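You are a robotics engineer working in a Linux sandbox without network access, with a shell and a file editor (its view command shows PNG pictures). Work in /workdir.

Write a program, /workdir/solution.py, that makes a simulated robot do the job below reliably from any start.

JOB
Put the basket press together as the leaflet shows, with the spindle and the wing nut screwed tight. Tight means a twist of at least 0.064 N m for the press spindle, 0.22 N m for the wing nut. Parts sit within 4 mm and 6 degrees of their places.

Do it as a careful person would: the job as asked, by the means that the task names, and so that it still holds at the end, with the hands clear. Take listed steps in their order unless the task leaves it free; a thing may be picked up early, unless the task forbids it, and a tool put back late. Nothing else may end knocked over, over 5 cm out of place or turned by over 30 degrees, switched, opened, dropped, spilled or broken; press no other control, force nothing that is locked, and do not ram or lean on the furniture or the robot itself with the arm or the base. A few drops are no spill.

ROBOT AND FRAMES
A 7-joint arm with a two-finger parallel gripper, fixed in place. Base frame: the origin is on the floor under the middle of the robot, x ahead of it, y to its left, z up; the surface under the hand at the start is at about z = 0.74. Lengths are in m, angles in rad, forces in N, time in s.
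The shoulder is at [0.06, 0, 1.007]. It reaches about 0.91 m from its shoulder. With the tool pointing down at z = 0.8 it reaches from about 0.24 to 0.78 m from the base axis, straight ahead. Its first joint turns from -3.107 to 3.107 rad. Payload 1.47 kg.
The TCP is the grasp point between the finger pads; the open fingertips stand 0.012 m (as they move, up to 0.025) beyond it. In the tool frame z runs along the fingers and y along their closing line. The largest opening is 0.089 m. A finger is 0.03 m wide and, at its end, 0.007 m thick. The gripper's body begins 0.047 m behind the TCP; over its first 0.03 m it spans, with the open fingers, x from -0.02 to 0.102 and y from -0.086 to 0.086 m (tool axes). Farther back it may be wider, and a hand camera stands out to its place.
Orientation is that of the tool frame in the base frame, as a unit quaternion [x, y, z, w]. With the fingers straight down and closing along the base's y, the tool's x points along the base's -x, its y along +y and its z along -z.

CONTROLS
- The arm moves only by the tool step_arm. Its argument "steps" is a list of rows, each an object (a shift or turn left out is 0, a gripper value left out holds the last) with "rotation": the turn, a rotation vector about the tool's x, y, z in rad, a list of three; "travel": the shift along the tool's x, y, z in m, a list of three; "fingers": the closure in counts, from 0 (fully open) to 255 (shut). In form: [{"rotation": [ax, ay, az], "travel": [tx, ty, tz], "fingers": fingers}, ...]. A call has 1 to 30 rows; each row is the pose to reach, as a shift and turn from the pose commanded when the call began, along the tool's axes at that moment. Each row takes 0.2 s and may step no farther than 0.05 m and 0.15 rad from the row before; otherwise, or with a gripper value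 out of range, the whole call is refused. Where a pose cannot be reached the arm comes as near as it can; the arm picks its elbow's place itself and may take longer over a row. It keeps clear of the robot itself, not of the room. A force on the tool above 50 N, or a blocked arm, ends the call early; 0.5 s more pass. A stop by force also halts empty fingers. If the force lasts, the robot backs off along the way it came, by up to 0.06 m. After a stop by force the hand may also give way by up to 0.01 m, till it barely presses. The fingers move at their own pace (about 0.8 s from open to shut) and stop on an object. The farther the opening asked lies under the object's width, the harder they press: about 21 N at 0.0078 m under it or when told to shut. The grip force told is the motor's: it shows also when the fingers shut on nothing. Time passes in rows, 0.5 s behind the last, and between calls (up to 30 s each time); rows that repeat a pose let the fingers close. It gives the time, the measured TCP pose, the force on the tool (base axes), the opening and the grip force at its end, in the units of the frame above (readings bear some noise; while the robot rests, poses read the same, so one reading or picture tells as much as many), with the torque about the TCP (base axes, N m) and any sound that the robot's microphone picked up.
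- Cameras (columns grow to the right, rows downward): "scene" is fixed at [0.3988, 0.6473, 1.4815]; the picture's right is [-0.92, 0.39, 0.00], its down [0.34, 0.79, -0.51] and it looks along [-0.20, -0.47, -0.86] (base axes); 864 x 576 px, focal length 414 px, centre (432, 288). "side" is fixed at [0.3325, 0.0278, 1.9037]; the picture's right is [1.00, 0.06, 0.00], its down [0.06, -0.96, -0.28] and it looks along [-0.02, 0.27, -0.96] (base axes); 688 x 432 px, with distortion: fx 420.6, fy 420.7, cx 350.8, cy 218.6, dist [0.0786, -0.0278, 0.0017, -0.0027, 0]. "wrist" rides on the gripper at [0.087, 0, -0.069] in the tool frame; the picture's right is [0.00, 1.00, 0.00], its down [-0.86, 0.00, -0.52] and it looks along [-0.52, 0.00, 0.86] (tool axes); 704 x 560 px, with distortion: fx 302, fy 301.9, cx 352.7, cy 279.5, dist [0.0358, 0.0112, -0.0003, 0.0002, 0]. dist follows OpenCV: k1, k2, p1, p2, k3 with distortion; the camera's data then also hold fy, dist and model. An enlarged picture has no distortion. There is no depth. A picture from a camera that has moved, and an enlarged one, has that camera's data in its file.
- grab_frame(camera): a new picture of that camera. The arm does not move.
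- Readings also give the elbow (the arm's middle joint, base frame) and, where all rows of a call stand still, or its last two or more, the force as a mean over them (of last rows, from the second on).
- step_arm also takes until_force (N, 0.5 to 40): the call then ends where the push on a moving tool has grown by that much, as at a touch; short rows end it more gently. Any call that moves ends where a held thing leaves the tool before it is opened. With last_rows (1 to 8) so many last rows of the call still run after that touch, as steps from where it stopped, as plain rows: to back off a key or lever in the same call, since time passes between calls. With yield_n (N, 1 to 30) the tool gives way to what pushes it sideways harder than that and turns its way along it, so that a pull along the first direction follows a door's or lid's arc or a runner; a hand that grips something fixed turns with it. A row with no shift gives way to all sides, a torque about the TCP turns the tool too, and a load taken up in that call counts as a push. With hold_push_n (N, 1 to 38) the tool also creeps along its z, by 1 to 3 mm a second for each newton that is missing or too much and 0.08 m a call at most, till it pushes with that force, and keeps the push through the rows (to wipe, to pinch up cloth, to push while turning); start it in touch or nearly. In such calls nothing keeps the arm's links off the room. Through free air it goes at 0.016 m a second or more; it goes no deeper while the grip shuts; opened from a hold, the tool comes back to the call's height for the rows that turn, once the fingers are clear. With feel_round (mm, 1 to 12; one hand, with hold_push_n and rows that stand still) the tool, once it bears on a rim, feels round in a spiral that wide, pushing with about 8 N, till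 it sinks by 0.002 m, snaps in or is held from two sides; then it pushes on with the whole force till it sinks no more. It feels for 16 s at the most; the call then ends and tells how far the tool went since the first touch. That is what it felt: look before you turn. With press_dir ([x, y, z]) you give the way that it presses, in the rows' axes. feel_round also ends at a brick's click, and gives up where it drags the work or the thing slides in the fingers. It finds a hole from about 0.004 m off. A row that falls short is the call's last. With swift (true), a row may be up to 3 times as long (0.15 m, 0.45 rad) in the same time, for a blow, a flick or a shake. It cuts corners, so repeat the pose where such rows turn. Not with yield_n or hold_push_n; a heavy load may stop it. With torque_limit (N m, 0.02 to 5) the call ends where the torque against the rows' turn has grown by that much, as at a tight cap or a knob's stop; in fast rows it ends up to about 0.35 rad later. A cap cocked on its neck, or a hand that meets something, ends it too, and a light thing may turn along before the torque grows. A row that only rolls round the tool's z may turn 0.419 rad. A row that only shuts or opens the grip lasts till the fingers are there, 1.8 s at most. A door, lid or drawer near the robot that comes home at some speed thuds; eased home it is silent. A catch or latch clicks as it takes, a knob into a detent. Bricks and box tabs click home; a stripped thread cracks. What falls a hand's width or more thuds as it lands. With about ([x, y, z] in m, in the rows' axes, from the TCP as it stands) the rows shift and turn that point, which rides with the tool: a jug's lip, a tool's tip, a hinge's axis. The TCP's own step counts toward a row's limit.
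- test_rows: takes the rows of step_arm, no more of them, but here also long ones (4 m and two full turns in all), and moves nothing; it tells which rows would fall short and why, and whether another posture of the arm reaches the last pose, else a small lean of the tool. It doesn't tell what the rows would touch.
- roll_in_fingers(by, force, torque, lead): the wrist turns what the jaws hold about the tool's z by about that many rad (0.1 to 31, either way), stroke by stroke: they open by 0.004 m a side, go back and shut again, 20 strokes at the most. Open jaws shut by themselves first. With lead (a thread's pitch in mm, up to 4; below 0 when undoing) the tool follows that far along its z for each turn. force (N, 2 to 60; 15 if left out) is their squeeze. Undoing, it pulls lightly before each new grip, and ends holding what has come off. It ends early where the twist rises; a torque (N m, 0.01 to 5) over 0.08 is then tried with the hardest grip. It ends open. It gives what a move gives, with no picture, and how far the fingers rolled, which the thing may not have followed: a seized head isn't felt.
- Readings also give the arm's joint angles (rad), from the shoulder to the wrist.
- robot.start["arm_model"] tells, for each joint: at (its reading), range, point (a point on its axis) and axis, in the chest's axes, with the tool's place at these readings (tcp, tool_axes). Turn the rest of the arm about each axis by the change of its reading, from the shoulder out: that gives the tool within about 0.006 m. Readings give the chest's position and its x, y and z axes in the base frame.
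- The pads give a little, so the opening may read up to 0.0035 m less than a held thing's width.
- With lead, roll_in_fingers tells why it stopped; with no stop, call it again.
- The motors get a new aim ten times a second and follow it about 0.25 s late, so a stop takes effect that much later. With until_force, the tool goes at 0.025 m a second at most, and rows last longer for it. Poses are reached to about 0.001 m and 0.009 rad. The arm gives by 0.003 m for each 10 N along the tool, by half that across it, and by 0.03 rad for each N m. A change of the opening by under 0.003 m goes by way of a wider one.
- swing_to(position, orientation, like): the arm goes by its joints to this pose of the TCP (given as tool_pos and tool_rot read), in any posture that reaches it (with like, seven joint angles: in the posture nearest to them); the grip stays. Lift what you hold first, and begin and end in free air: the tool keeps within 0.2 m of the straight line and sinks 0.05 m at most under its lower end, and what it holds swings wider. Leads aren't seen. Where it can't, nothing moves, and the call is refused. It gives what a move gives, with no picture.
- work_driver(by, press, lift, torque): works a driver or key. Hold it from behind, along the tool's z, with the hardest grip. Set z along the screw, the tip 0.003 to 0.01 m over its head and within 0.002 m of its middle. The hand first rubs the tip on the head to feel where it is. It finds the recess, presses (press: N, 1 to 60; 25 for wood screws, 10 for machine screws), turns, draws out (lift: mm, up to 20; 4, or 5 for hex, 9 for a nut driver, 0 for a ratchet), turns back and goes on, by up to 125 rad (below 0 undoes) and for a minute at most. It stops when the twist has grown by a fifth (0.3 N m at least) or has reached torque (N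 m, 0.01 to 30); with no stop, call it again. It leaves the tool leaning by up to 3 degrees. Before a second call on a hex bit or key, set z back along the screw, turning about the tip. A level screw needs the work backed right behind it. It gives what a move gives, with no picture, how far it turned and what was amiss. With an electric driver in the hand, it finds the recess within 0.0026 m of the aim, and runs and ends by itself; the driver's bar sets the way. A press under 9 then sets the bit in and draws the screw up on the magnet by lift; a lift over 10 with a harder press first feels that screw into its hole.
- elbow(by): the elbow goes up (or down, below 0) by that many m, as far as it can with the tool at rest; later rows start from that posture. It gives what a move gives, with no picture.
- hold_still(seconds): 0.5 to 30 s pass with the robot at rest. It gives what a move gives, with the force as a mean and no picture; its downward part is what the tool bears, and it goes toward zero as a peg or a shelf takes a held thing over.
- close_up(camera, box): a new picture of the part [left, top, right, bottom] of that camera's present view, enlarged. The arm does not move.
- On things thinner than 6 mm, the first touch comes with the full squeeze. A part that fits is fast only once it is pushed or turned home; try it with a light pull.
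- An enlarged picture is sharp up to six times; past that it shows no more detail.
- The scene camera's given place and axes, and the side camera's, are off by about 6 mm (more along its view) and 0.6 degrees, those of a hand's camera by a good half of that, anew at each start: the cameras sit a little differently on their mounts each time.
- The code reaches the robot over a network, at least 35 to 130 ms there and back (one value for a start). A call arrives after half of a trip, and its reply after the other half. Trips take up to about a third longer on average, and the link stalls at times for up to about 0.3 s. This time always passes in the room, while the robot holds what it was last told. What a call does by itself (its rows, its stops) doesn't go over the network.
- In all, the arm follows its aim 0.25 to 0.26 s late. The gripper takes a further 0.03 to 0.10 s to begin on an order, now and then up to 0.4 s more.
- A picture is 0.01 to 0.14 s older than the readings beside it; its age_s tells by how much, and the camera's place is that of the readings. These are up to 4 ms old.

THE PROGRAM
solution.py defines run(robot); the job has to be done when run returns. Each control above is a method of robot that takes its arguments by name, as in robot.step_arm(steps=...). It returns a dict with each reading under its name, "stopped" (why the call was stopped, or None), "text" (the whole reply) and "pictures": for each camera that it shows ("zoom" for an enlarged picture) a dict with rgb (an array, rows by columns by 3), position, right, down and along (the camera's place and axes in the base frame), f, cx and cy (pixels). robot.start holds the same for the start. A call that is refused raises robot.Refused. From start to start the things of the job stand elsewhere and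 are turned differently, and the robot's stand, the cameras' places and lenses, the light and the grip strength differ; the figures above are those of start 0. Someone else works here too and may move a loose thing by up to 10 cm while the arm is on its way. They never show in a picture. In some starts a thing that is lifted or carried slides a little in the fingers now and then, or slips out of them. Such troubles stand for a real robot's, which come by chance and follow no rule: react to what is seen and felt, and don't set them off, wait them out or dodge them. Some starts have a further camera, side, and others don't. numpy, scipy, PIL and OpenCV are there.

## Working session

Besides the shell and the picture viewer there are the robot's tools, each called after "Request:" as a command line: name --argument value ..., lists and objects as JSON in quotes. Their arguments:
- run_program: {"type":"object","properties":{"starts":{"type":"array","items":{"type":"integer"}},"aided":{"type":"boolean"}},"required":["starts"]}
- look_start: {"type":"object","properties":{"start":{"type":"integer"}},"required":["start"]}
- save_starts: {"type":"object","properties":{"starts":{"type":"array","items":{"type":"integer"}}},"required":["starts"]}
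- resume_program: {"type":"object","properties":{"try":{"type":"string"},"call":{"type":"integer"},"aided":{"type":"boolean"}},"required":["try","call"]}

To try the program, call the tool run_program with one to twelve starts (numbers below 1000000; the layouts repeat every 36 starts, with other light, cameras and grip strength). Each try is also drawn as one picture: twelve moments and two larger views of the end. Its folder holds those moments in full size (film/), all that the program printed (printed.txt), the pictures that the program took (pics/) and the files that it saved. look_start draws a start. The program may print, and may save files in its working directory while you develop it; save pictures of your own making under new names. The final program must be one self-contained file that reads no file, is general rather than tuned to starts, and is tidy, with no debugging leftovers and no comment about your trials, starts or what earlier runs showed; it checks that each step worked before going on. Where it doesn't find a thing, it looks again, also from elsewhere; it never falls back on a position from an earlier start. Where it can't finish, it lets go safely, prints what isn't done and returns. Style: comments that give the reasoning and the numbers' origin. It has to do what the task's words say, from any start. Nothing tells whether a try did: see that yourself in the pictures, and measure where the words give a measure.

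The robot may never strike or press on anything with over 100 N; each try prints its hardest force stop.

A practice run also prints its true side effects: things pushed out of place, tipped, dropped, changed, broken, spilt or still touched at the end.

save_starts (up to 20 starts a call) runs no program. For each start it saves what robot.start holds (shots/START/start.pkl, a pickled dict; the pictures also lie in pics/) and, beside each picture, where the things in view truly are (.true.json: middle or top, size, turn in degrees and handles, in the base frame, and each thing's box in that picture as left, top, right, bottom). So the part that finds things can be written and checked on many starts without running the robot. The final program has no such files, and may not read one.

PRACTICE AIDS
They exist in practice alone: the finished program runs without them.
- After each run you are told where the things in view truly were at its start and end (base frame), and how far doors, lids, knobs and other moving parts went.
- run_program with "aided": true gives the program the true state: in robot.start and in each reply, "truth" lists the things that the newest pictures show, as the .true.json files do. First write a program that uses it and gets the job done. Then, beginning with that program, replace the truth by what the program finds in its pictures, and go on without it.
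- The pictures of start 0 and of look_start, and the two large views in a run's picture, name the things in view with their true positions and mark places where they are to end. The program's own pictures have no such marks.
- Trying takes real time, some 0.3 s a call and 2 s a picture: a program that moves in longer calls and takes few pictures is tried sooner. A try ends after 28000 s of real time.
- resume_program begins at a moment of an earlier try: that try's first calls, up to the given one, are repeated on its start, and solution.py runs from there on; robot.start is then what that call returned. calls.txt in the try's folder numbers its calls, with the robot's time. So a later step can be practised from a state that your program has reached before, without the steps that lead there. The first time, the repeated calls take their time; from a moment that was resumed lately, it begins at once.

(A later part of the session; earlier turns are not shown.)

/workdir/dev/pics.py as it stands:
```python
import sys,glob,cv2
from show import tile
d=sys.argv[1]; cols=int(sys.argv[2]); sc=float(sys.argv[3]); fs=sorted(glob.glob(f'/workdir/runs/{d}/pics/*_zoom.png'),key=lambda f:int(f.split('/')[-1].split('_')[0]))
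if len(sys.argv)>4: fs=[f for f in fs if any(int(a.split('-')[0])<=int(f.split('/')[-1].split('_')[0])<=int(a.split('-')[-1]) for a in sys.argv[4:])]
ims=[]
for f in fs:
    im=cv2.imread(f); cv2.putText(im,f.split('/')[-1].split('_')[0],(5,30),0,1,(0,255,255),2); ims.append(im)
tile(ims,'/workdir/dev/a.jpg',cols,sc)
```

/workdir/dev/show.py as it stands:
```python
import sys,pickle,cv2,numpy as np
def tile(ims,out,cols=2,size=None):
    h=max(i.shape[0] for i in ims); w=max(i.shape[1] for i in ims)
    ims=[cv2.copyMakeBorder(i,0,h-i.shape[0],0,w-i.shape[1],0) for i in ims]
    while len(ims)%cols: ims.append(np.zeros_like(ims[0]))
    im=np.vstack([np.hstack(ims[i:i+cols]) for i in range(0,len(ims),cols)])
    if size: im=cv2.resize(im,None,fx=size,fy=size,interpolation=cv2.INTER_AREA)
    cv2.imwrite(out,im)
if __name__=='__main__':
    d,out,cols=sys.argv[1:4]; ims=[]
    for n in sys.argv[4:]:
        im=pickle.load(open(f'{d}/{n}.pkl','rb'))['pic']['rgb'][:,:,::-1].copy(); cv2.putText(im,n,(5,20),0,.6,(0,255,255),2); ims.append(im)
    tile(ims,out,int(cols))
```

Request:
run_program --starts '[23,32,27,0]'

```text
start 23: the program ran to its end; ended at 974 s after 553 calls; force stops 0; side effects: none; picture: runs/016_start23/film.png
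truly, at the start (base frame, m): press pan middle [0.491, 0.046, 0.773], turned -73.0 degrees; oak stave middle [0.461, 0.454, 0.801], turned -94.0 degrees; oak stave middle [0.458, 0.409, 0.801], turned -94.0 degrees; oak stave middle [0.455, 0.363, 0.801], turned -94.0 degrees; oak stave middle [0.452, 0.317, 0.801], turned -94.0 degrees; oak stave middle [0.449, 0.271, 0.801], turned -94.0 degrees; oak stave middle [0.446, 0.225, 0.801], turned -94.0 degrees; oak stave middle [0.525, 0.45, 0.801], turned -94.0 degrees; oak stave middle [0.522, 0.404, 0.801], turned -94.0 degrees; oak stave middle [0.519, 0.359, 0.801], turned -94.0 degrees; oak stave middle [0.516, 0.313, 0.801], turned -94.0 degrees; oak stave middle [0.513, 0.267, 0.801], turned -94.0 degrees; oak stave middle [0.51, 0.221, 0.801], turned -94.0 degrees; press hoop middle [0.763, 0.297, 0.747], turned 76.0 degrees; drain disc middle [0.656, -0.352, 0.752], turned 163.0 degrees; press follower middle [0.667, -0.198, 0.777], turned -100.0 degrees
truly, at the end (base frame, m): press pan middle [0.491, 0.046, 0.773], turned -73.0 degrees; oak stave middle [0.457, 0.003, 0.84], turned 137.0 degrees; oak stave middle [0.484, -0.013, 0.84], turned 167.0 degrees; oak stave middle [0.517, -0.012, 0.84], turned -163.0 degrees; oak stave middle [0.544, 0.005, 0.84], turned -134.0 degrees; oak stave middle [0.56, 0.034, 0.84], turned -103.0 degrees; oak stave middle [0.559, 0.065, 0.84], turned 107.0 degrees; oak stave middle [0.44, 0.03, 0.84], turned 107.0 degrees; oak stave middle [0.439, 0.062, 0.84], turned 77.0 degrees; oak stave middle [0.454, 0.09, 0.84], turned -134.0 degrees; oak stave middle [0.482, 0.107, 0.84], turned -164.0 degrees; oak stave middle [0.513, 0.108, 0.84], turned 166.0 degrees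; oak stave middle [0.542, 0.093, 0.84], turned 137.0 degrees; press hoop middle [0.499, 0.047, 0.886], turned -74.0 degrees; drain disc middle [0.499, 0.048, 0.797], turned -151.0 degrees; press follower middle [0.499, 0.048, 0.846], turned -83.0 degrees
59 -0.242  0.291] [-0.7, -1.9, -0.1]
[492 885] stroke False 3.14 False 202.48 [-2.6, 2.3, 0.3] [0.01, 0.02, -0.01] 30.10
[496 890] track pan 0.63 [-0.142 -0.307] -0.00
[496 890] measure wing nut 0.88 [0.133 0.124 0.789] [0.695 0.089 0.285]
[501 896] gripped 30.00 [-0.092  0.366 -0.196] [-0.7, 0.0, 0.3]
[502 901] stroke False 3.15 False 201.77 [1.2, -2.0, 2.1] [-0.06, 0.01, 0.05] 30.00
[506 906] track pan 0.64 [0.187 0.376] -0.00
[506 906] measure wing nut 0.87 [ 0.141 -0.076  0.251] [1.683 0.255 0.156]
[511 912] gripped 30.10 [0.487 0.659 0.305] [0.2, 0.3, 0.2]
[512 917] stroke False 3.15 False 200.52 [-2.7, -1.6, 3.8] [-0.02, -0.02, 0.05] 30.10
[516 922] track pan 0.64 [-0.126 -0.316] 0.00
[516 922] measure wing nut 0.88 [0.199 0.106 0.722] [ 0.749  0.058 -0.039]
[521 929] gripped 30.20 [ 0.416 -0.63  -0.407] [0.5, 0.0, 0.5]
[522 934] stroke False 3.14 False 199.74 [-3.1, 1.3, 0.4] [-0.01, 0.0, 0.03] 30.20
[526 939] track pan 0.65 [-0.201  0.007] 0.00
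[526 939] measure wing nut 0.88 [0.083 0.087 0.498] [0.801 0.115 0.467]
[531 945] gripped 29.90 [-0.028 -0.689  0.323] [-0.3, -0.7, 0.5]
[532 949] stroke False 1.81 True 198.74 [-0.3, 0.4, 0.0] [-0.01, 0.0, -0.14] 29.90
[536 952] track pan 0.63 [ 0.316 -0.035] -0.00
[536 952] measure wing nut 0.83 [-0.11  -0.071  0.817] [ 0.053 -0.696  0.475]
[541 959] gripped 30.10 [-0.303  0.215  0.055] [-0.9, -1.2, -0.2]
[542 966] stroke True 0.64 True 198.69 [-0.7, -1.0, 0.4] [-0.03, 0.01, -0.02] 29.10
[544 969] == step the last look q [ 0.2 -0.1 -0.1  2.  -0.   1.2  0.9]
[546 970] track pan 0.60 [-0.015 -0.01 ] -0.00
[546 970] measure follower 0.85 [0.051 0.181 0.864] [-0.219 -0.136 -0.   ]
[547 970] track pan 0.58 [ 0.017 -0.022] 0.00
[547 970] measure hoop 0.81 [-0.357 -0.708 -0.026] [ 0.114 -0.187 -0.459]
[548 970] track pan 0.59 [0.027 0.05 ] -0.00
[548 970] measure drain disc 0.00 [0. 0. 0.] [0. 0. 0.]
[549 970] track pan 0.57 [ 0.    -0.027] -0.00
[549 970] measure wing nut 0.40 [-0.191  0.191  0.045] [ 0.083 -0.03  -0.029]
[550 970] track pan 0.59 [0.017 0.033] 0.00
[550 970] measure washer 0.74 [0.029 0.168 1.919] [ 0.085  0.036 -0.005]
[551 970] track pan 0.59 [ 0.022 -0.001] 0.00
[551 970] measure block 0.59 [-0.132 -0.798  0.33 ] [0.69  0.357 0.017]
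[552 970] track pan 0.59 [-0.023 -0.003] -0.00
[552 970] measure block 0.56 [0.164 0.562 0.088] [-0.328  0.656 -0.004]
[553 970] track pan 0.59 [0.021 0.004] 0.00
[553 970] measure spindle 0.79 [-0.017  0.013 -0.669] [0.078 0.06  0.   ]
The press is put together.

start 32: the program ran to its end; ended at 56 s after 27 calls; force stops 0; side effects: none; picture: runs/016_start32/film.png
truly, at the start (base frame, m): press pan middle [0.6, 0.409, 0.773], turned 133.0 degrees; oak stave middle [0.219, 0.397, 0.801], turned -51.0 degrees; oak stave middle [0.248, 0.361, 0.801], turned -51.0 degrees; oak stave middle [0.277, 0.325, 0.801], turned -51.0 degrees; oak stave middle [0.305, 0.289, 0.801], turned -51.0 degrees; oak stave middle [0.334, 0.253, 0.801], turned -51.0 degrees; oak stave middle [0.363, 0.217, 0.801], turned -51.0 degrees; oak stave middle [0.269, 0.437, 0.801], turned -51.0 degrees; oak stave middle [0.298, 0.401, 0.801], turned -51.0 degrees; oak stave middle [0.327, 0.365, 0.801], turned -51.0 degrees; oak stave middle [0.355, 0.329, 0.801], turned -51.0 degrees; oak stave middle [0.384, 0.293, 0.801], turned -51.0 degrees; oak stave middle [0.413, 0.257, 0.801], turned -51.0 degrees; press hoop middle [0.238, 0.641, 0.747], turned -57.0 degrees; drain disc middle [0.883, 0.128, 0.752], turned -47.0 degrees; press follower middle [0.742, 0.243, 0.777], turned -109.0 degrees
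truly, at the end (base frame, m): press pan middle [0.6, 0.409, 0.773], turned 133.0 degrees; oak stave middle [0.219, 0.397, 0.801], turned -51.0 degrees; oak stave middle [0.248, 0.361, 0.801], turned -51.0 degrees; oak stave middle [0.277, 0.325, 0.801], turned -51.0 degrees; oak stave middle [0.305, 0.289, 0.801], turned -51.0 degrees; oak stave middle [0.334, 0.253, 0.801], turned -51.0 degrees; oak stave middle [0.363, 0.217, 0.801], turned -51.0 degrees; oak stave middle [0.269, 0.437, 0.801], turned -51.0 degrees; oak stave middle [0.298, 0.401, 0.801], turned -51.0 degrees; oak stave middle [0.327, 0.365, 0.801], turned -51.0 degrees; oak stave middle [0.355, 0.329, 0.801], turned -51.0 degrees; oak stave middle [0.384, 0.293, 0.801], turned -51.0 degrees; oak stave middle [0.413, 0.257, 0.801], turned -51.0 degrees; press hoop middle [0.238, 0.641, 0.747], turned -57.0 degrees; drain disc middle [0.883, 0.128, 0.752], turned -47.0 degrees; press follower middle [0.742, 0.243, 0.777], turned -109.0 degrees
[18 42] == step the pan q [ 0.7  0.5 -0.   1.4  0.   0.9  0. ]
[18 42] take pan [0.594 0.403 0.74 ] pick [ 0.661  0.5    0.812 -0.013  0.     0.    -0.   ] place [ 0.617  0.489  0.812 -0.003  0.     0.     0.   ] None
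[21 48] track pan 0.92 [-0.453  0.325] 0.00
[26 55] gripped 7.90 [-0.862  2.038 -0.405] [-1.5, 2.4, -0.2]
Stopped: the fingers missed the pan. Not done: the pan, the drain disc, the staves, the hoop, the follower, the spindle, tightening the spindle, the blocks, the washer, the wing nut, tightening the wing nut, the last look

start 27: the program ran to its end; ended at 1004 s after 571 calls; force stops 0; side effects: none; picture: runs/016_start27/film.png
truly, at the start (base frame, m): press pan middle [0.627, 0.172, 0.773], turned -96.0 degrees; oak stave middle [0.433, 0.569, 0.801], turned -96.0 degrees; oak stave middle [0.428, 0.523, 0.801], turned -96.0 degrees; oak stave middle [0.423, 0.477, 0.801], turned -96.0 degrees; oak stave middle [0.418, 0.431, 0.801], turned -96.0 degrees; oak stave middle [0.413, 0.386, 0.801], turned -96.0 degrees; oak stave middle [0.408, 0.34, 0.801], turned -96.0 degrees; oak stave middle [0.496, 0.562, 0.801], turned -96.0 degrees; oak stave middle [0.491, 0.516, 0.801], turned -96.0 degrees; oak stave middle [0.486, 0.47, 0.801], turned -96.0 degrees; oak stave middle [0.481, 0.424, 0.801], turned -96.0 degrees; oak stave middle [0.476, 0.379, 0.801], turned -96.0 degrees; oak stave middle [0.471, 0.333, 0.801], turned -96.0 degrees; press hoop middle [0.704, 0.581, 0.747], turned -102.0 degrees; drain disc middle [0.672, -0.188, 0.752], turned -85.0 degrees; press follower middle [0.683, -0.028, 0.777], turned 12.0 degrees
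truly, at the end (base frame, m): press pan middle [0.627, 0.172, 0.773], turned -96.0 degrees; oak stave middle [0.573, 0.177, 0.84], turned -96.0 degrees; oak stave middle [0.585, 0.207, 0.84], turned -126.0 degrees; oak stave middle [0.61, 0.227, 0.84], turned -156.0 degrees; oak stave middle [0.685, 0.135, 0.84], turned -126.0 degrees; oak stave middle [0.696, 0.165, 0.84], turned -96.0 degrees; oak stave middle [0.692, 0.196, 0.84], turned 114.0 degrees; oak stave middle [0.578, 0.146, 0.84], turned 114.0 degrees; oak stave middle [0.599, 0.121, 0.84], turned 144.0 degrees; oak stave middle [0.629, 0.109, 0.84], turned 174.0 degrees; oak stave middle [0.66, 0.114, 0.84], turned -156.0 degrees; oak stave middle [0.641, 0.233, 0.84], turned 174.0 degrees; oak stave middle [0.672, 0.221, 0.84], turned 144.0 degrees; press hoop middle [0.635, 0.17, 0.886], turned -96.0 degrees; drain disc middle [0.635, 0.17, 0.797], turned -45.0 degrees; press follower middle [0.634, 0.172, 0.846], turned 111.0 degrees
[1.9, 0.4, -0.3]
[513 916] stroke False 3.15 False 202.65 [0.5, 0.3, 0.8] [-0.02, 0.05, -0.04] 29.80
[517 921] track pan 0.66 [-0.082 -0.011] -0.00
[517 921] measure wing nut 0.87 [0.008 0.011 0.89 ] [0.79  0.306 0.136]
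[519 925] gripped 29.60 [-0.15   0.384  0.148] [2.2, 2.0, 0.6]
[520 930] stroke False 3.14 False 202.04 [-3.1, 1.4, 0.7] [0.02, 0.0, 0.06] 29.60
[524 935] track pan 0.67 [0.327 0.148] -0.00
[524 935] measure wing nut 0.89 [-0.038 -0.04   0.468] [ 0.747  0.258 -0.082]
[529 941] gripped 30.00 [-0.109 -0.021  0.375] [3.3, 0.5, -0.7]
[530 946] stroke False 3.15 False 201.00 [2.3, 1.8, 2.1] [-0.04, 0.04, 0.04] 30.00
[534 951] track pan 0.67 [-0.354 -0.248] 0.00
[534 951] measure wing nut 0.89 [ 0.014 -0.029  0.259] [0.839 0.344 0.317]
[539 958] gripped 29.80 [-0.156  1.181 -0.735] [0.0, 0.7, 0.3]
[540 963] stroke False 3.13 False 199.76 [1.4, -2.0, 1.8] [0.03, -0.04, 0.03] 29.80
[544 968] track pan 0.67 [-0.023 -0.168] 0.00
[544 968] measure wing nut 0.88 [-0.016  0.039  0.665] [ 0.784  0.262 -0.237]
[549 974] gripped 30.10 [-0.006  0.508 -0.281] [0.1, -1.0, 0.8]
[550 979] stroke False 2.35 True 198.93 [0.4, 1.1, 0.5] [0.01, -0.01, -0.14] 30.10
[554 982] track pan 0.65 [0.249 0.184] -0.00
[554 982] measure wing nut 0.86 [-0.28   0.174  0.63 ] [-0.501 -0.96   0.332]
[559 988] gripped 29.90 [-0.25   0.095 -0.689] [-2.1, -0.7, -0.2]
[560 996] stroke True 0.61 True 198.44 [-1.3, -1.2, 0.6] [0.0, 0.04, -0.12] 28.70
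[562 999] == step the last look q [ 0.5  0.5 -0.3  1.3  0.1  1.4  1.3]
[564 1000] track pan 0.64 [ 0.045 -0.075] -0.00
[564 1000] measure follower 0.82 [-0.36   0.865  0.39 ] [-0.535 -0.229  0.   ]
[565 1000] track pan 0.62 [ 0.008 -0.053] -0.00
[565 1000] measure hoop 0.85 [ 0.1   -0.274  0.061] [-0.167 -0.1    0.012]
[566 1000] track pan 0.64 [0.047 0.011] 0.00
[566 1000] measure drain disc 0.00 [0. 0. 0.] [0. 0. 0.]
[567 1000] track pan 0.62 [ 0.    -0.003] -0.00
[567 1000] measure wing nut 0.40 [-0.05   0.402  0.884] [0.163 0.022 0.343]
[568 1000] track pan 0.64 [-0.006  0.022] 0.00
[568 1000] measure washer 0.71 [-0.295  0.031  0.236] [ 0.109 -0.04   0.048]
[569 1000] track pan 0.64 [-0.014 -0.001] 0.00
[569 1000] measure block 0.47 [-0.3 -0.  -8.4] [ 0.108 -0.105 -0.024]
[570 1000] track pan 0.64 [ 0.   -0.01] -0.00
[570 1000] measure block 0.54 [-0.4  0.3 -4.8] [-0.13  -0.653  0.001]
[571 1000] track pan 0.64 [0.007 0.001] -0.00
[571 1000] measure spindle 0.79 [ 0.004 -0.003  0.123] [ 0.052  0.068 -0.   ]
The press is put together.

start 0: the program ran to its end; ended at 106 s after 65 calls; force stops 0; side effects: none; picture: runs/016_start0/film.png
truly, at the start (base frame, m): press pan middle [0.359, 0.45, 0.773], turned -49.0 degrees; oak stave middle [-0.043, 0.647, 0.801], turned -43.0 degrees; oak stave middle [-0.009, 0.616, 0.801], turned -43.0 degrees; oak stave middle [0.025, 0.585, 0.801], turned -43.0 degrees; oak stave middle [0.059, 0.554, 0.801], turned -43.0 degrees; oak stave middle [0.093, 0.523, 0.801], turned -43.0 degrees; oak stave middle [0.127, 0.492, 0.801], turned -43.0 degrees; oak stave middle [0.001, 0.695, 0.801], turned -43.0 degrees; oak stave middle [0.034, 0.663, 0.801], turned -43.0 degrees; oak stave middle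 [0.068, 0.632, 0.801], turned -43.0 degrees; oak stave middle [0.102, 0.601, 0.801], turned -43.0 degrees; oak stave middle [0.136, 0.57, 0.801], turned -43.0 degrees; oak stave middle [0.17, 0.539, 0.801], turned -43.0 degrees; press hoop middle [0.166, 0.76, 0.747], turned 144.0 degrees; drain disc middle [0.775, 0.199, 0.752], turned -164.0 degrees; press follower middle [0.613, 0.318, 0.777], turned 129.0 degrees
truly, at the end (base frame, m): press pan middle [0.359, 0.45, 0.773], turned -49.0 degrees; oak stave middle [-0.043, 0.647, 0.801], turned -43.0 degrees; oak stave middle [-0.009, 0.616, 0.801], turned -43.0 degrees; oak stave middle [0.024, 0.585, 0.801], turned -43.0 degrees; oak stave middle [0.058, 0.554, 0.801], turned -43.0 degrees; oak stave middle [0.092, 0.522, 0.801], turned -43.0 degrees; oak stave middle [0.455, 0.611, 0.746], turned -151.0 degrees; oak stave middle [0.001, 0.694, 0.801], turned -43.0 degrees; oak stave middle [0.034, 0.663, 0.801], turned -43.0 degrees; oak stave middle [0.068, 0.632, 0.801], turned -43.0 degrees; oak stave middle [0.102, 0.601, 0.801], turned -43.0 degrees; oak stave middle [0.135, 0.569, 0.801], turned -43.0 degrees; oak stave middle [0.169, 0.538, 0.801], turned -43.0 degrees; press hoop middle [0.166, 0.76, 0.747], turned 144.0 degrees; drain disc middle [0.365, 0.455, 0.797], turned -122.0 degrees; press follower middle [0.613, 0.318, 0.777], turned 129.0 degrees
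[18 38] == step the pan q [ 0.5  0.1  0.6  2.  -0.1  0.8  0.1]
[18 38] == step the drain disc q [ 0.5  0.1  0.6  2.  -0.1  0.8  0.1]
[18 38] == fit drain disc q [ 0.5  0.1  0.6  2.  -0.1  0.8  0.1]
[18 38] take drain disc [0.776 0.197 0.74 ] pick [ 0.741  0.269  0.773 -0.007  0.    -0.14   0.   ] place [ 0.545  0.979  0.818  0.002 -0.    -0.14  -0.   ] pan
[21 46] track drain disc 0.86 [-0.284  1.695] 0.00
[26 53] gripped 28.20 [ 1.072  0.35  -0.683] [0.2, 0.0, 0.7]
[29 61] in hand drain disc 0.81 [ 0.27  -0.15  -0.503] [-0.044 -0.081 -0.007]
[29 61] track pan 0.92 [0.186 0.861] -0.00
[34 67] lowered False -0.80 [ 0.25  -0.268] [0.5, 0.4, -0.2]
[37 69] track pan 0.92 [-0.101 -0.215] 0.00
[37 69] measure drain disc 0.91 [-0.731 -1.075 -2.091] [-0.278 -0.083  0.   ]
[37 69] == step the staves q [ 0.6  0.3  0.4  2.  -0.2  0.7  0.1]
[37 69] == fit stave q [ 0.6  0.3  0.4  2.  -0.2  0.7  0.1]
[37 69] take stave [0.127 0.491 0.746] pick [0.496 1.436 0.84  0.964 0.    0.    0.   ] place [ 0.608  0.953  0.879  1.337  0.     0.    -0.   ] pan
[40 74] track rack 0.66 [0.474 0.133] -0.00
[45 81] gripped 11.90 [ 0.114  0.135 -0.035] [0.2, -0.2, 0.2]
[48 85] in hand stave 0.70 [-0.1  0.2 16.4] [ 0.1  3.2 -0.1]
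[48 85] track pan 0.93 [-0.369 -0.191] 0.00
[50 86] in hand stave 0.75 [0.07  0.019 1.202] [-0.116 -0.031 -0.009]
[50 86] track pan 0.92 [ 0.204 -0.24 ] 0.00
stave: stopped in row 1: the force on the tool changed by as much as was asked; the commanded pose now lies on the row's line, as far along as the tool got
[51 88] == mishap q [ 0.6  0.6  0.6  1.4 -0.4  1.2 -1.1]
Stopped: the stave is nowhere to be seen. Not done: the staves, the hoop, the follower, the spindle, tightening the spindle, the blocks, the washer, the wing nut, tightening the wing nut, the last look
```

View /workdir/runs/016_start23/film.png

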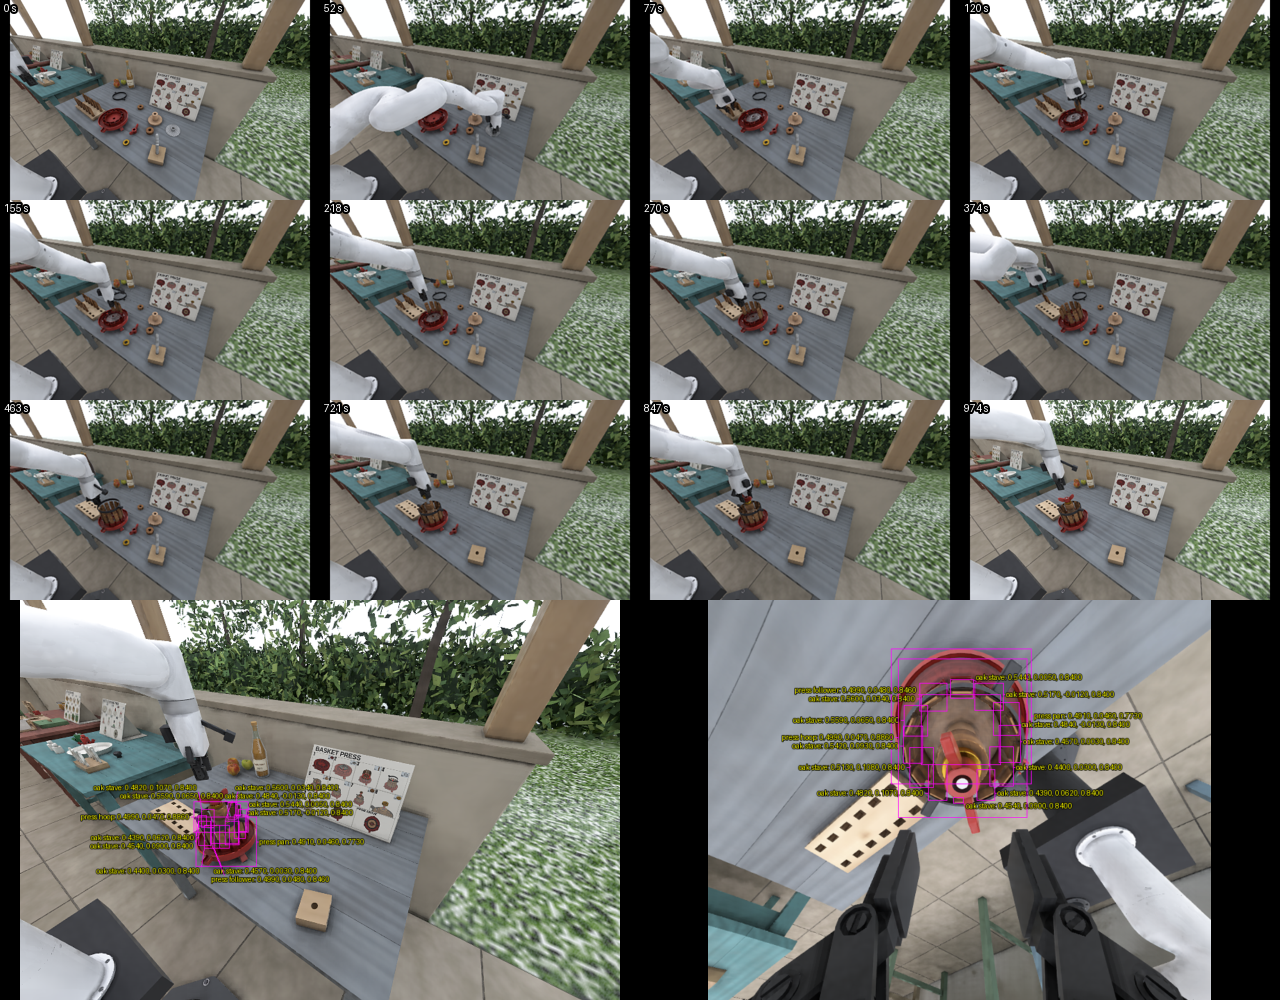

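```bash
cd /workdir; ls runs/016_start0 runs/016_start0/pics; tail -22 runs/016_start0/calls.txt | cut -c1-200; grep -v "track\|== fit\|take\|gripped\|stroke\|measure wing" runs/016_start23/printed.txt | cut -c1-150 | tail -62
```

```text
runs/016_start0:
calls.txt
film
film.png
pics
printed.txt
solution.py
state_18.z
state_33.z
state_37.z
state_51.z

runs/016_start0/pics:
000_scene.json
000_scene.png
000_side.json
000_side.png
000_wrist.json
000_wrist.png
004_zoom.json
004_zoom.png
007_zoom.json
007_zoom.png
009_zoom.json
009_zoom.png
011_zoom.json
011_zoom.png
014_zoom.json
014_zoom.png
017_zoom.json
017_zoom.png
020_zoom.json
020_zoom.png
022_zoom.json
022_zoom.png
026_zoom.json
026_zoom.png
036_zoom.json
036_zoom.png
045_zoom.json
045_zoom.png
049_zoom.json
049_zoom.png
059_zoom.json
059_zoom.png
061_zoom.json
061_zoom.png
063_scene.json
063_scene.png
064_zoom.json
064_zoom.png
069_zoom.json
069_zoom.png
071_zoom.json
071_zoom.png
073_zoom.json
073_zoom.png
076_zoom.json
076_zoom.png
078_zoom.json
078_zoom.png
44 79.7 s step_arm
45 80.8 s step_arm
46 82.4 s step_arm
47 85.1 s step_arm
48 85.2 s close_up
49 86.3 s step_arm
50 86.3 s close_up
51 88.0 s step_arm
52 88.0 s grab_frame
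53 88.1 s close_up
54 89.7 s step_arm
55 90.7 s step_arm
56 94.4 s step_arm
57 94.5 s close_up
58 96.6 s step_arm
59 96.6 s close_up
60 99.0 s step_arm
61 99.0 s close_up
62 102.5 s step_arm
63 102.5 s close_up
64 105.9 s step_arm
65 106.1 s close_up
[178 293] in hand stave 0.84 [-0.03  -0.042  0.768] [-0.037 -0.119 -0.128]
[183 303] lowered True 0.34 [-0.274 -0.546] [1.5, 0.3, 0.7]
[186 305] measure stave 0.68 [-0.081 -0.119  0.102] [ 0.076 -0.182  0.126]
[197 323] in hand stave 0.86 [0.174 0.07  0.535] [0.033 0.095 0.05 ]
[202 333] lowered False -0.59 [ 0.214 -0.747] [-0.7, -0.4, 1.7]
[205 336] measure stave 0.67 [0.019 0.121 0.648] [ 0.007  0.315 -0.231]
[216 355] in hand stave 0.84 [0.097 0.504 0.025] [ 0.154 -0.115 -0.015]
[221 365] lowered True -0.16 [ 0.422 -0.064] [-0.4, 0.6, -1.1]
[224 368] measure stave 0.64 [ 0.101  0.064 -0.3  ] [-0.128 -0.014  0.475]
[235 389] in hand stave 0.75 [-0.047 -0.158  2.983] [-0.116 -0.249  0.001]
[240 398] lowered True 17.40 [0.418 0.485] [-0.8, -0.3, 0.2]
[241 399] pushed None 1.30 [0.418 0.585] [-0.6, -0.2, -0.6]
[244 402] measure stave 0.72 [-0.009 -0.026  0.219] [-0.104 -0.016  0.116]
[255 425] in hand stave 0.83 [-0.243  0.154 -0.192] [-0.06  -0.122  0.025]
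[260 434] lowered True 0.45 [ 0.112 -0.297] [-0.3, -0.2, 1.9]
[263 437] measure stave 0.75 [ 0.045  0.017 -0.428] [-0.283 -0.066  0.043]
[263 437] == step the hoop q [-0.  -0.3  0.1  2.4  0.   1.   1.3]
[274 460] in hand hoop 0.82 [ 0.23   0.023 -0.186] [ 0.082 -0.142 -0.042]
[279 465] lowered False -0.04 [-0.164 -0.775] [0.3, 0.3, 1.6]
[282 468] measure hoop 0.88 [-0.19  -0.994  0.145] [ 0.386  0.471 -0.107]
[282 468] == step the follower q [ 0.2 -0.1  0.1  2.2  0.   1.   1.6]
[292 484] in hand follower 0.75 [ 0.277  0.379 -0.496] [ 0.069 -0.137  0.   ]
[297 493] lowered False 0.20 [0.379 0.434] [-0.4, -0.1, 2.0]
[300 496] measure follower 0.84 [-0.008  0.517  0.376] [-0.011  0.159 -0.009]
[300 496] == step the spindle q [-0.  -0.1  0.1  2.2  0.   1.  -0.2]
[311 513] in hand spindle 0.82 [-0.11   0.42   0.597] [ 0.015  0.42  -0.001]
[316 524] lowered True -0.05 [ 0.344 -0.761] [0.2, 0.0, -1.9]
[319 526] measure spindle 0.86 [-0.024  0.142  0.272] [ 0.056  0.122 -0.   ]
[319 526] == step tightening the spindle q [ 0.  -0.1  0.1  2.   0.   1.3  0.1]
[328 596] rolled -9.00 0]]
fingers rolled: 18.326
[330 598] measure spindle 0.79 [0.019 0.066 0.168] [ 0.022 -0.092 -0.001]
[339 646] rolled -2.80 0]]
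fingers rolled: 6.72
stopped: the twist at the wrist rose to the torque asked for the twist at the wrist rose to the torque asked for
[341 648] measure spindle 0.83 [ 0.01  -0.078 -0.995] [-0.026  0.058 -0.   ]
[341 648] == step the blocks q [ 0.1 -0.1  0.   2.  -0.   1.2 -0.4]
[350 663] in hand block 0.71 [ 0.054  0.128 -0.119] [ 0.047 -0.424  0.003]
[355 672] lowered False -1.43 [0.487 0.944] [-0.4, -0.1, 0.1]
[358 674] measure block 0.72 [ 0.489  0.651 -0.095] [-0.376  0.416 -0.005]
[369 691] in hand block 0.73 [0.1 0.2 7.1] [-0.279 -0.286 -0.004]
[371 693] in hand block 0.68 [-0.165 -0.12   0.208] [-0.132 -0.122  0.   ]
[376 701] lowered False -0.07 [-0.14  -0.779] [-1.0, 0.3, 2.7]
[379 703] measure block 0.80 [ 0.137 -0.894  0.176] [ 0.135  0.196 -0.006]
[379 703] == step the washer q [ 0.1 -0.1 -0.   2.1  0.   1.1  0.1]
[390 720] in hand washer 0.79 [-0.278  0.129  0.556] [-0.007 -0.799  0.   ]
[395 727] lowered False -0.17 [ 0.536 -0.27 ] [-1.4, -0.4, 1.0]
[398 729] measure washer 0.92 [ 0.076 -0.244 -1.525] [ 0.235  0.688 -0.   ]
[398 729] == step the wing nut q [ 0.1 -0.1  0.   2.1  0.   1.2  0.1]
[408 743] in hand wing nut 0.78 [-0.129  0.122  0.333] [ 0.109  0.311 -0.118]
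[413 749] lowered False -3.00 [-0.409 -0.128] [-0.1, -2.2, -1.3]
[416 752] NOT SEATED
[416 752] == step tightening the wing nut q [ 0.1 -0.1 -0.   1.9 -0.   1.3 -0.2]
[544 969] == step the last look q [ 0.2 -0.1 -0.1  2.  -0.   1.2  0.9]
[546 970] measure follower 0.85 [0.051 0.181 0.864] [-0.219 -0.136 -0.   ]
[547 970] measure hoop 0.81 [-0.357 -0.708 -0.026] [ 0.114 -0.187 -0.459]
[548 970] measure drain disc 0.00 [0. 0. 0.] [0. 0. 0.]
[550 970] measure washer 0.74 [0.029 0.168 1.919] [ 0.085  0.036 -0.005]
[551 970] measure block 0.59 [-0.132 -0.798  0.33 ] [0.69  0.357 0.017]
[552 970] measure block 0.56 [0.164 0.562 0.088] [-0.328  0.656 -0.004]
[553 970] measure spindle 0.79 [-0.017  0.013 -0.669] [0.078 0.06  0.   ]
The press is put together.
```

```bash
cd /workdir; python3 dev/pics.py 016_start0 3 0.62 49-76; grep -v "track\|== fit\|take\|gripped\|stroke\|measure" runs/016_start27/printed.txt | cut -c1-130 | head -70; grep "wing nut" runs/016_start2[37]/printed.txt | grep measure | awk 'NR<4 || (NR>16 && NR<21)' | cut -c1-150
```

```text
[20 48] == step the pan q [ 0.7  0.3 -0.5  1.7  0.2  0.9 -0.1]
[20 48] == step the drain disc q [ 0.7  0.3 -0.5  1.7  0.2  0.9 -0.1]
drain disc: the fingers missed the drain disc
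[29 66] == mishap q [ 0.1  0.9 -0.6  1.4  0.5  1.   0.2]
[48 90] in hand drain disc 0.81 [0.4   0.033 1.188] [ 0.01  -0.395 -0.   ]
[53 96] lowered True -0.62 [ 0.215 -2.272] [-0.7, -0.4, -2.3]
[56 98] NOT SEATED
[56 98] == step the staves q [ 0.6  0.6 -0.4  1.6  0.2  1.  -0.3]
[67 117] in hand stave 0.88 [-0.08  -0.036  0.076] [ 0.105  0.071 -0.022]
[69 120] lowered False 0.06 [0.746 0.059] [-0.9, -0.7, 3.2]
[83 142] in hand stave 0.81 [-0.079  0.029 -0.081] [-0.145  0.016  0.01 ]
[85 149] lowered False 0.11 [0.16  0.662] [-0.3, -0.5, 1.6]
[99 170] in hand stave 0.85 [ 0.045 -0.322  0.427] [-0.289  0.129  0.11 ]
[104 180] lowered True -0.56 [0.136 0.164] [0.3, 0.9, 0.9]
[118 201] in hand stave 0.83 [-0.065 -0.083 -0.257] [-0.156  0.22  -0.008]
[123 211] lowered True -0.01 [ 0.067 -0.164] [-0.3, 0.5, 0.8]
[137 230] in hand stave 0.85 [-0.173 -0.059  0.019] [-0.197  0.101  0.082]
[142 240] lowered True 0.03 [-0.248  0.726] [-1.3, -1.8, 0.3]
[156 260] in hand stave 0.83 [-0.159  0.071  1.589] [-0.204 -0.244  0.012]
[161 270] lowered True 0.97 [ 0.667 -0.208] [-0.2, 0.4, -0.5]
[175 290] in hand stave 0.83 [-0.257  0.423  0.124] [ 0.334 -0.093 -0.024]
[179 300] lowered True 0.16 [0.742 0.115] [0.2, 0.8, 0.7]
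[193 320] in hand stave 0.84 [0.007 0.192 0.638] [-0.029  0.147  0.074]
[198 330] lowered True -0.16 [0.099 0.16 ] [-0.7, -0.8, 0.4]
[212 349] in hand stave 0.86 [-0.196 -0.299 -0.018] [ 0.003  0.207 -0.086]
[217 359] lowered False -0.14 [ 0.274 -0.538] [-1.1, -0.7, 5.1]
[231 379] in hand stave 0.83 [-0.056  0.468 -0.315] [ 0.113 -0.076  0.081]
[236 389] lowered True -0.28 [0.725 0.39 ] [-1.0, -0.9, 0.4]
[250 410] in hand stave 0.84 [-0.099 -0.173 -0.807] [ 0.139 -0.049 -0.066]
[255 420] lowered True 0.47 [ 0.105 -0.102] [-0.7, -0.5, 0.6]
[269 443] in hand stave 0.78 [-0.043 -0.397 -0.379] [-0.063 -0.051 -0.063]
[274 452] lowered False 0.27 [0.067 0.542] [-1.1, 0.0, 3.4]
[277 455] == step the hoop q [ 0.6  0.2 -0.3  1.8  0.   1.1  1.4]
[288 474] in hand hoop 0.92 [ 0.042 -0.147  0.031] [-0.093 -0.492  0.059]
[293 480] lowered True 0.58 [ 0.509 -0.611] [-0.3, 0.1, -2.2]
[296 482] == step the follower q [-0.4  0.4  0.5  1.7  0.4  1.1 -1.7]
[308 507] in hand follower 0.79 [-0.709  0.083  0.037] [ 0.053 -0.235  0.002]
[313 517] lowered False -0.39 [0.348 0.229] [0.4, -0.2, 1.2]
[316 519] == step the spindle q [ 0.   0.5  0.4  1.5 -0.2  1.2 -0. ]
[325 534] in hand spindle 0.76 [-0.191  0.105  0.879] [ 0.089  0.289 -0.001]
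[330 545] lowered True -0.16 [-0.762 -0.708] [0.0, -0.5, -2.9]
[333 548] == step tightening the spindle q [ 0.   0.5  0.4  1.2 -0.2  1.5  0.2]
[342 626] rolled -10.40 0]]
fingers rolled: 21.468
[353 665] rolled -1.40 0]]
fingers rolled: 3.281
stopped: the twist at the wrist rose to the torque asked for the twist at the wrist rose to the torque asked for
[355 667] == step the blocks q [ 0.1  0.4  0.2  1.3 -0.1  1.4 -0.4]
[366 683] in hand block 0.61 [-0.022  0.004  0.103] [ 0.032 -0.418 -0.002]
[371 692] lowered False -1.51 [-0.485 -0.465] [0.5, 0.4, -1.0]
[385 710] in hand block 0.76 [ 0.457 -0.048  0.014] [ 0.054 -0.277 -0.002]
[390 719] lowered True 0.41 [-0.326 -1.183] [0.3, 0.1, -0.4]
[393 721] == step the washer q [ 0.2  0.4  0.2  1.4 -0.1  1.3 -0.1]
[404 738] in hand washer 0.70 [-0.331 -0.015  0.627] [ 0.039 -0.493  0.   ]
[409 746] lowered False -0.36 [-0.579  0.151] [0.5, 0.2, 2.1]
[412 748] == step the wing nut q [ 0.2  0.4  0.2  1.4 -0.1  1.3 -0.1]
[423 767] in hand wing nut 0.73 [ 0.092  0.025 -0.222] [-0.    -0.436  0.092]
[428 774] lowered True 6.72 [ 0.98  -0.218] [-0.1, 1.1, -0.8]
[429 775] pushed None -2.78 [0.115 0.028] [-5.2, -1.0, 4.2]
[432 779] NOT SEATED
[432 779] == step tightening the wing nut q [ 0.2  0.4  0.1  1.2 -0.   1.5  0.4]
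[562 999] == step the last look q [ 0.5  0.5 -0.3  1.3  0.1  1.4  1.3]
The press is put together.
runs/016_start23/printed.txt:[416 752] measure wing nut 0.83 [-0.049 -0.022 -3.057] [-0.036 -0.128 -0.031]
runs/016_start23/printed.txt:[418 753] measure wing nut 0.84 [-0.089 -0.04  -3.195] [ 0.289 -0.706 -0.256]
runs/016_start23/printed.txt:[426 767] measure wing nut 0.87 [ 0.109 -0.071  0.125] [0.62  0.165 0.481]
runs/016_start27/printed.txt:[432 779] measure wing nut 0.85 [-0.3  0.1 -3.5] [-0.097 -1.116  0.332]
runs/016_start27/printed.txt:[434 780] measure wing nut 0.85 [-0.4  0.1 -3.6] [-0.239 -1.095  0.338]
runs/016_start27/printed.txt:[444 795] measure wing nut 0.88 [ 0.026 -0.066  0.478] [0.756 0.321 0.254]
runs/016_start27/printed.txt:[454 811] measure wing nut 0.88 [-0.028 -0.075  0.552] [0.697 0.388 0.197]
```

View /workdir/dev/a.jpg

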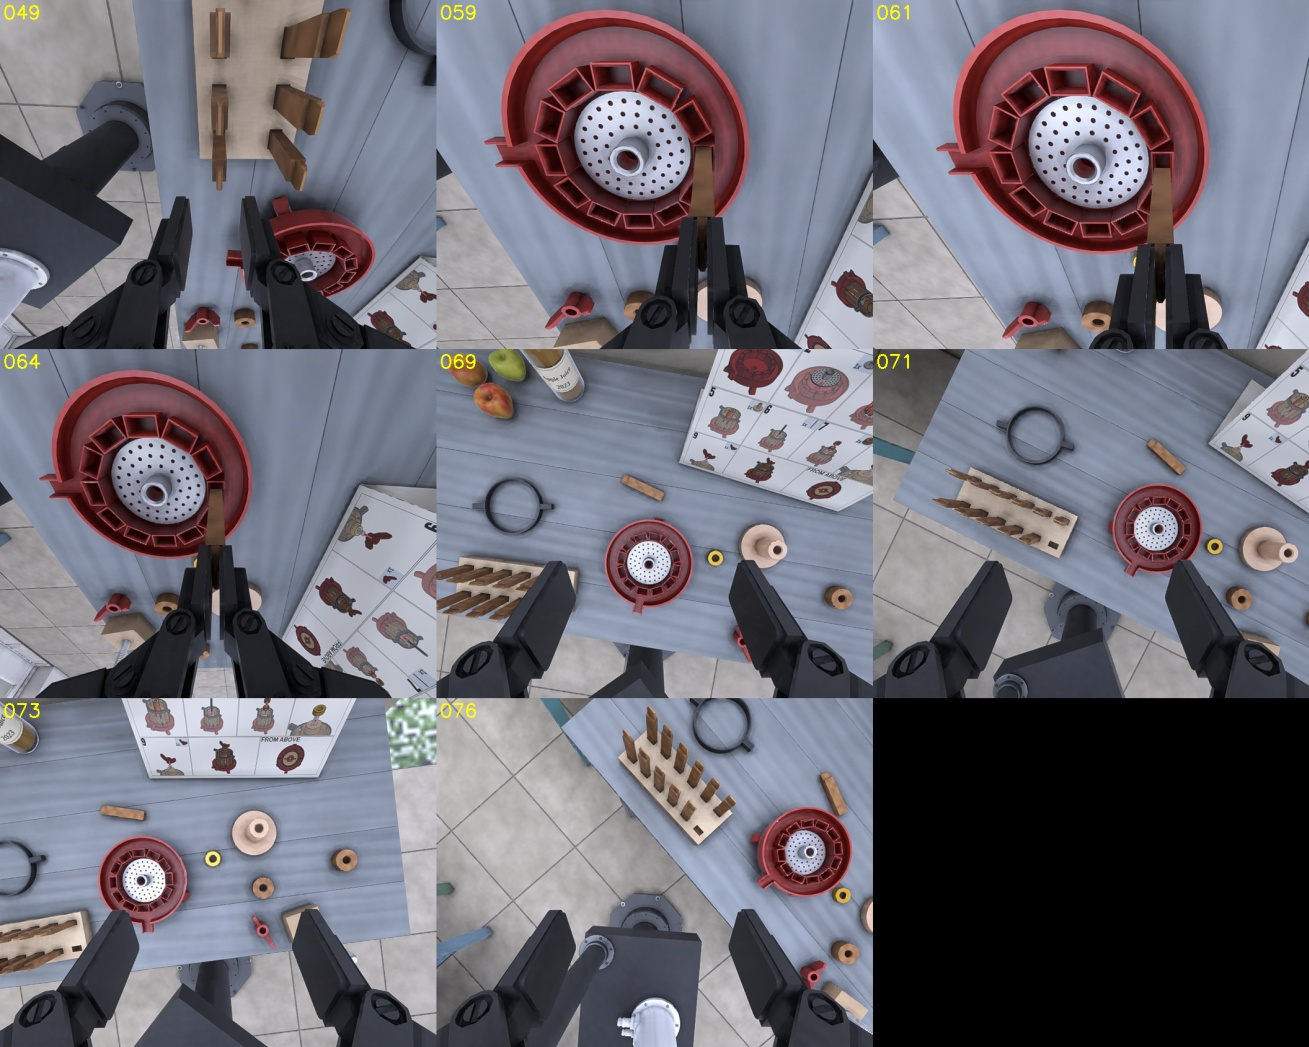

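```bash
cd /workdir; head -22 runs/016_start27/printed.txt | cut -c1-200; ls runs/016_start27/pics | head -40 | tr '\n' ' '; python3 dev/pics.py 016_start27 3 0.62 28-62; cat runs/016_start32/printed.txt | cut -c1-200 | head -3
```

```text
[20 48] == step the pan q [ 0.7  0.3 -0.5  1.7  0.2  0.9 -0.1]
[20 48] == step the drain disc q [ 0.7  0.3 -0.5  1.7  0.2  0.9 -0.1]
[20 48] == fit drain disc q [ 0.7  0.3 -0.5  1.7  0.2  0.9 -0.1]
[20 48] take drain disc [ 0.671 -0.188  0.74 ] pick [ 0.639 -0.298  0.771 -0.487  0.     0.    -0.   ] place [ 0.6    0.29   0.816 -0.13   0.     0.    -0.   ] pan
[23 58] track drain disc 0.84 [1.361 0.4  ] 0.00
[28 65] gripped 16.10 [-0.592 -0.405 -0.363] [-0.5, 0.1, -0.2]
drain disc: the fingers missed the drain disc
[29 66] == mishap q [ 0.1  0.9 -0.6  1.4  0.5  1.   0.2]
[32 68] == fit drain disc q [ 0.1  0.9 -0.6  1.4  0.5  1.   0.2]
[32 68] take drain disc [ 0.673 -0.188  0.74 ] pick [ 0.641 -0.297  0.771 -0.488  0.     0.    -0.   ] place [ 0.6    0.29   0.816 -0.13   0.     0.    -0.   ] pan
[35 70] track drain disc -0.09 [-0.849  1.314] 0.00
[37 74] take drain disc [ 0.639 -0.136  0.74 ] pick [ 0.595 -0.231  0.771 -0.031  0.     0.    -0.   ] place [ 0.6    0.29   0.816 -0.13   0.     0.     0.   ] pan
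[40 78] track drain disc 0.78 [ 0.05  -0.809] 0.00
[45 86] gripped 27.90 [-0.566  0.162 -0.074] [0.2, -0.3, 0.1]
[48 90] in hand drain disc 0.81 [0.4   0.033 1.188] [ 0.01  -0.395 -0.   ]
[48 90] track pan 0.95 [0.179 0.295] -0.00
[53 96] lowered True -0.62 [ 0.215 -2.272] [-0.7, -0.4, -2.3]
[56 98] track pan 0.88 [-0.029 -0.335] 0.00
[56 98] measure drain disc 0.88 [-0.955 -2.801 -2.05 ] [0.028 0.074 0.027]
[56 98] NOT SEATED
[56 98] == step the staves q [ 0.6  0.6 -0.4  1.6  0.2  1.  -0.3]
[56 98] == fit stave q [ 0.6  0.6 -0.4  1.6  0.2  1.  -0.3]
000_scene.json 000_scene.png 000_side.json 000_side.png 000_wrist.json 000_wrist.png 004_zoom.json 004_zoom.png 007_zoom.json 007_zoom.png 009_zoom.json 009_zoom.png 012_zoom.json 012_zoom.png 014_zoom.json 014_zoom.png 017_zoom.json 017_zoom.png 020_zoom.json 020_zoom.png 023_zoom.json 023_zoom.png 025_zoom.json 025_zoom.png 030_zoom.json 030_zoom.png 038_scene.json 038_scene.png 039_zoom.json 039_zoom.png 043_zoom.json 043_zoom.png 046_zoom.json 046_zoom.png 049_zoom.json 049_zoom.png 059_zoom.json 059_zoom.png 068_zoom.json 068_zoom.png [18 42] == step the pan q [ 0.7  0.5 -0.   1.4  0.   0.9  0. ]
[18 42] take pan [0.594 0.403 0.74 ] pick [ 0.661  0.5    0.812 -0.013  0.     0.    -0.   ] place [ 0.617  0.489  0.812 -0.003  0.     0.     0.   ] None
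[21 48] track pan 0.92 [-0.453  0.325] 0.00
```

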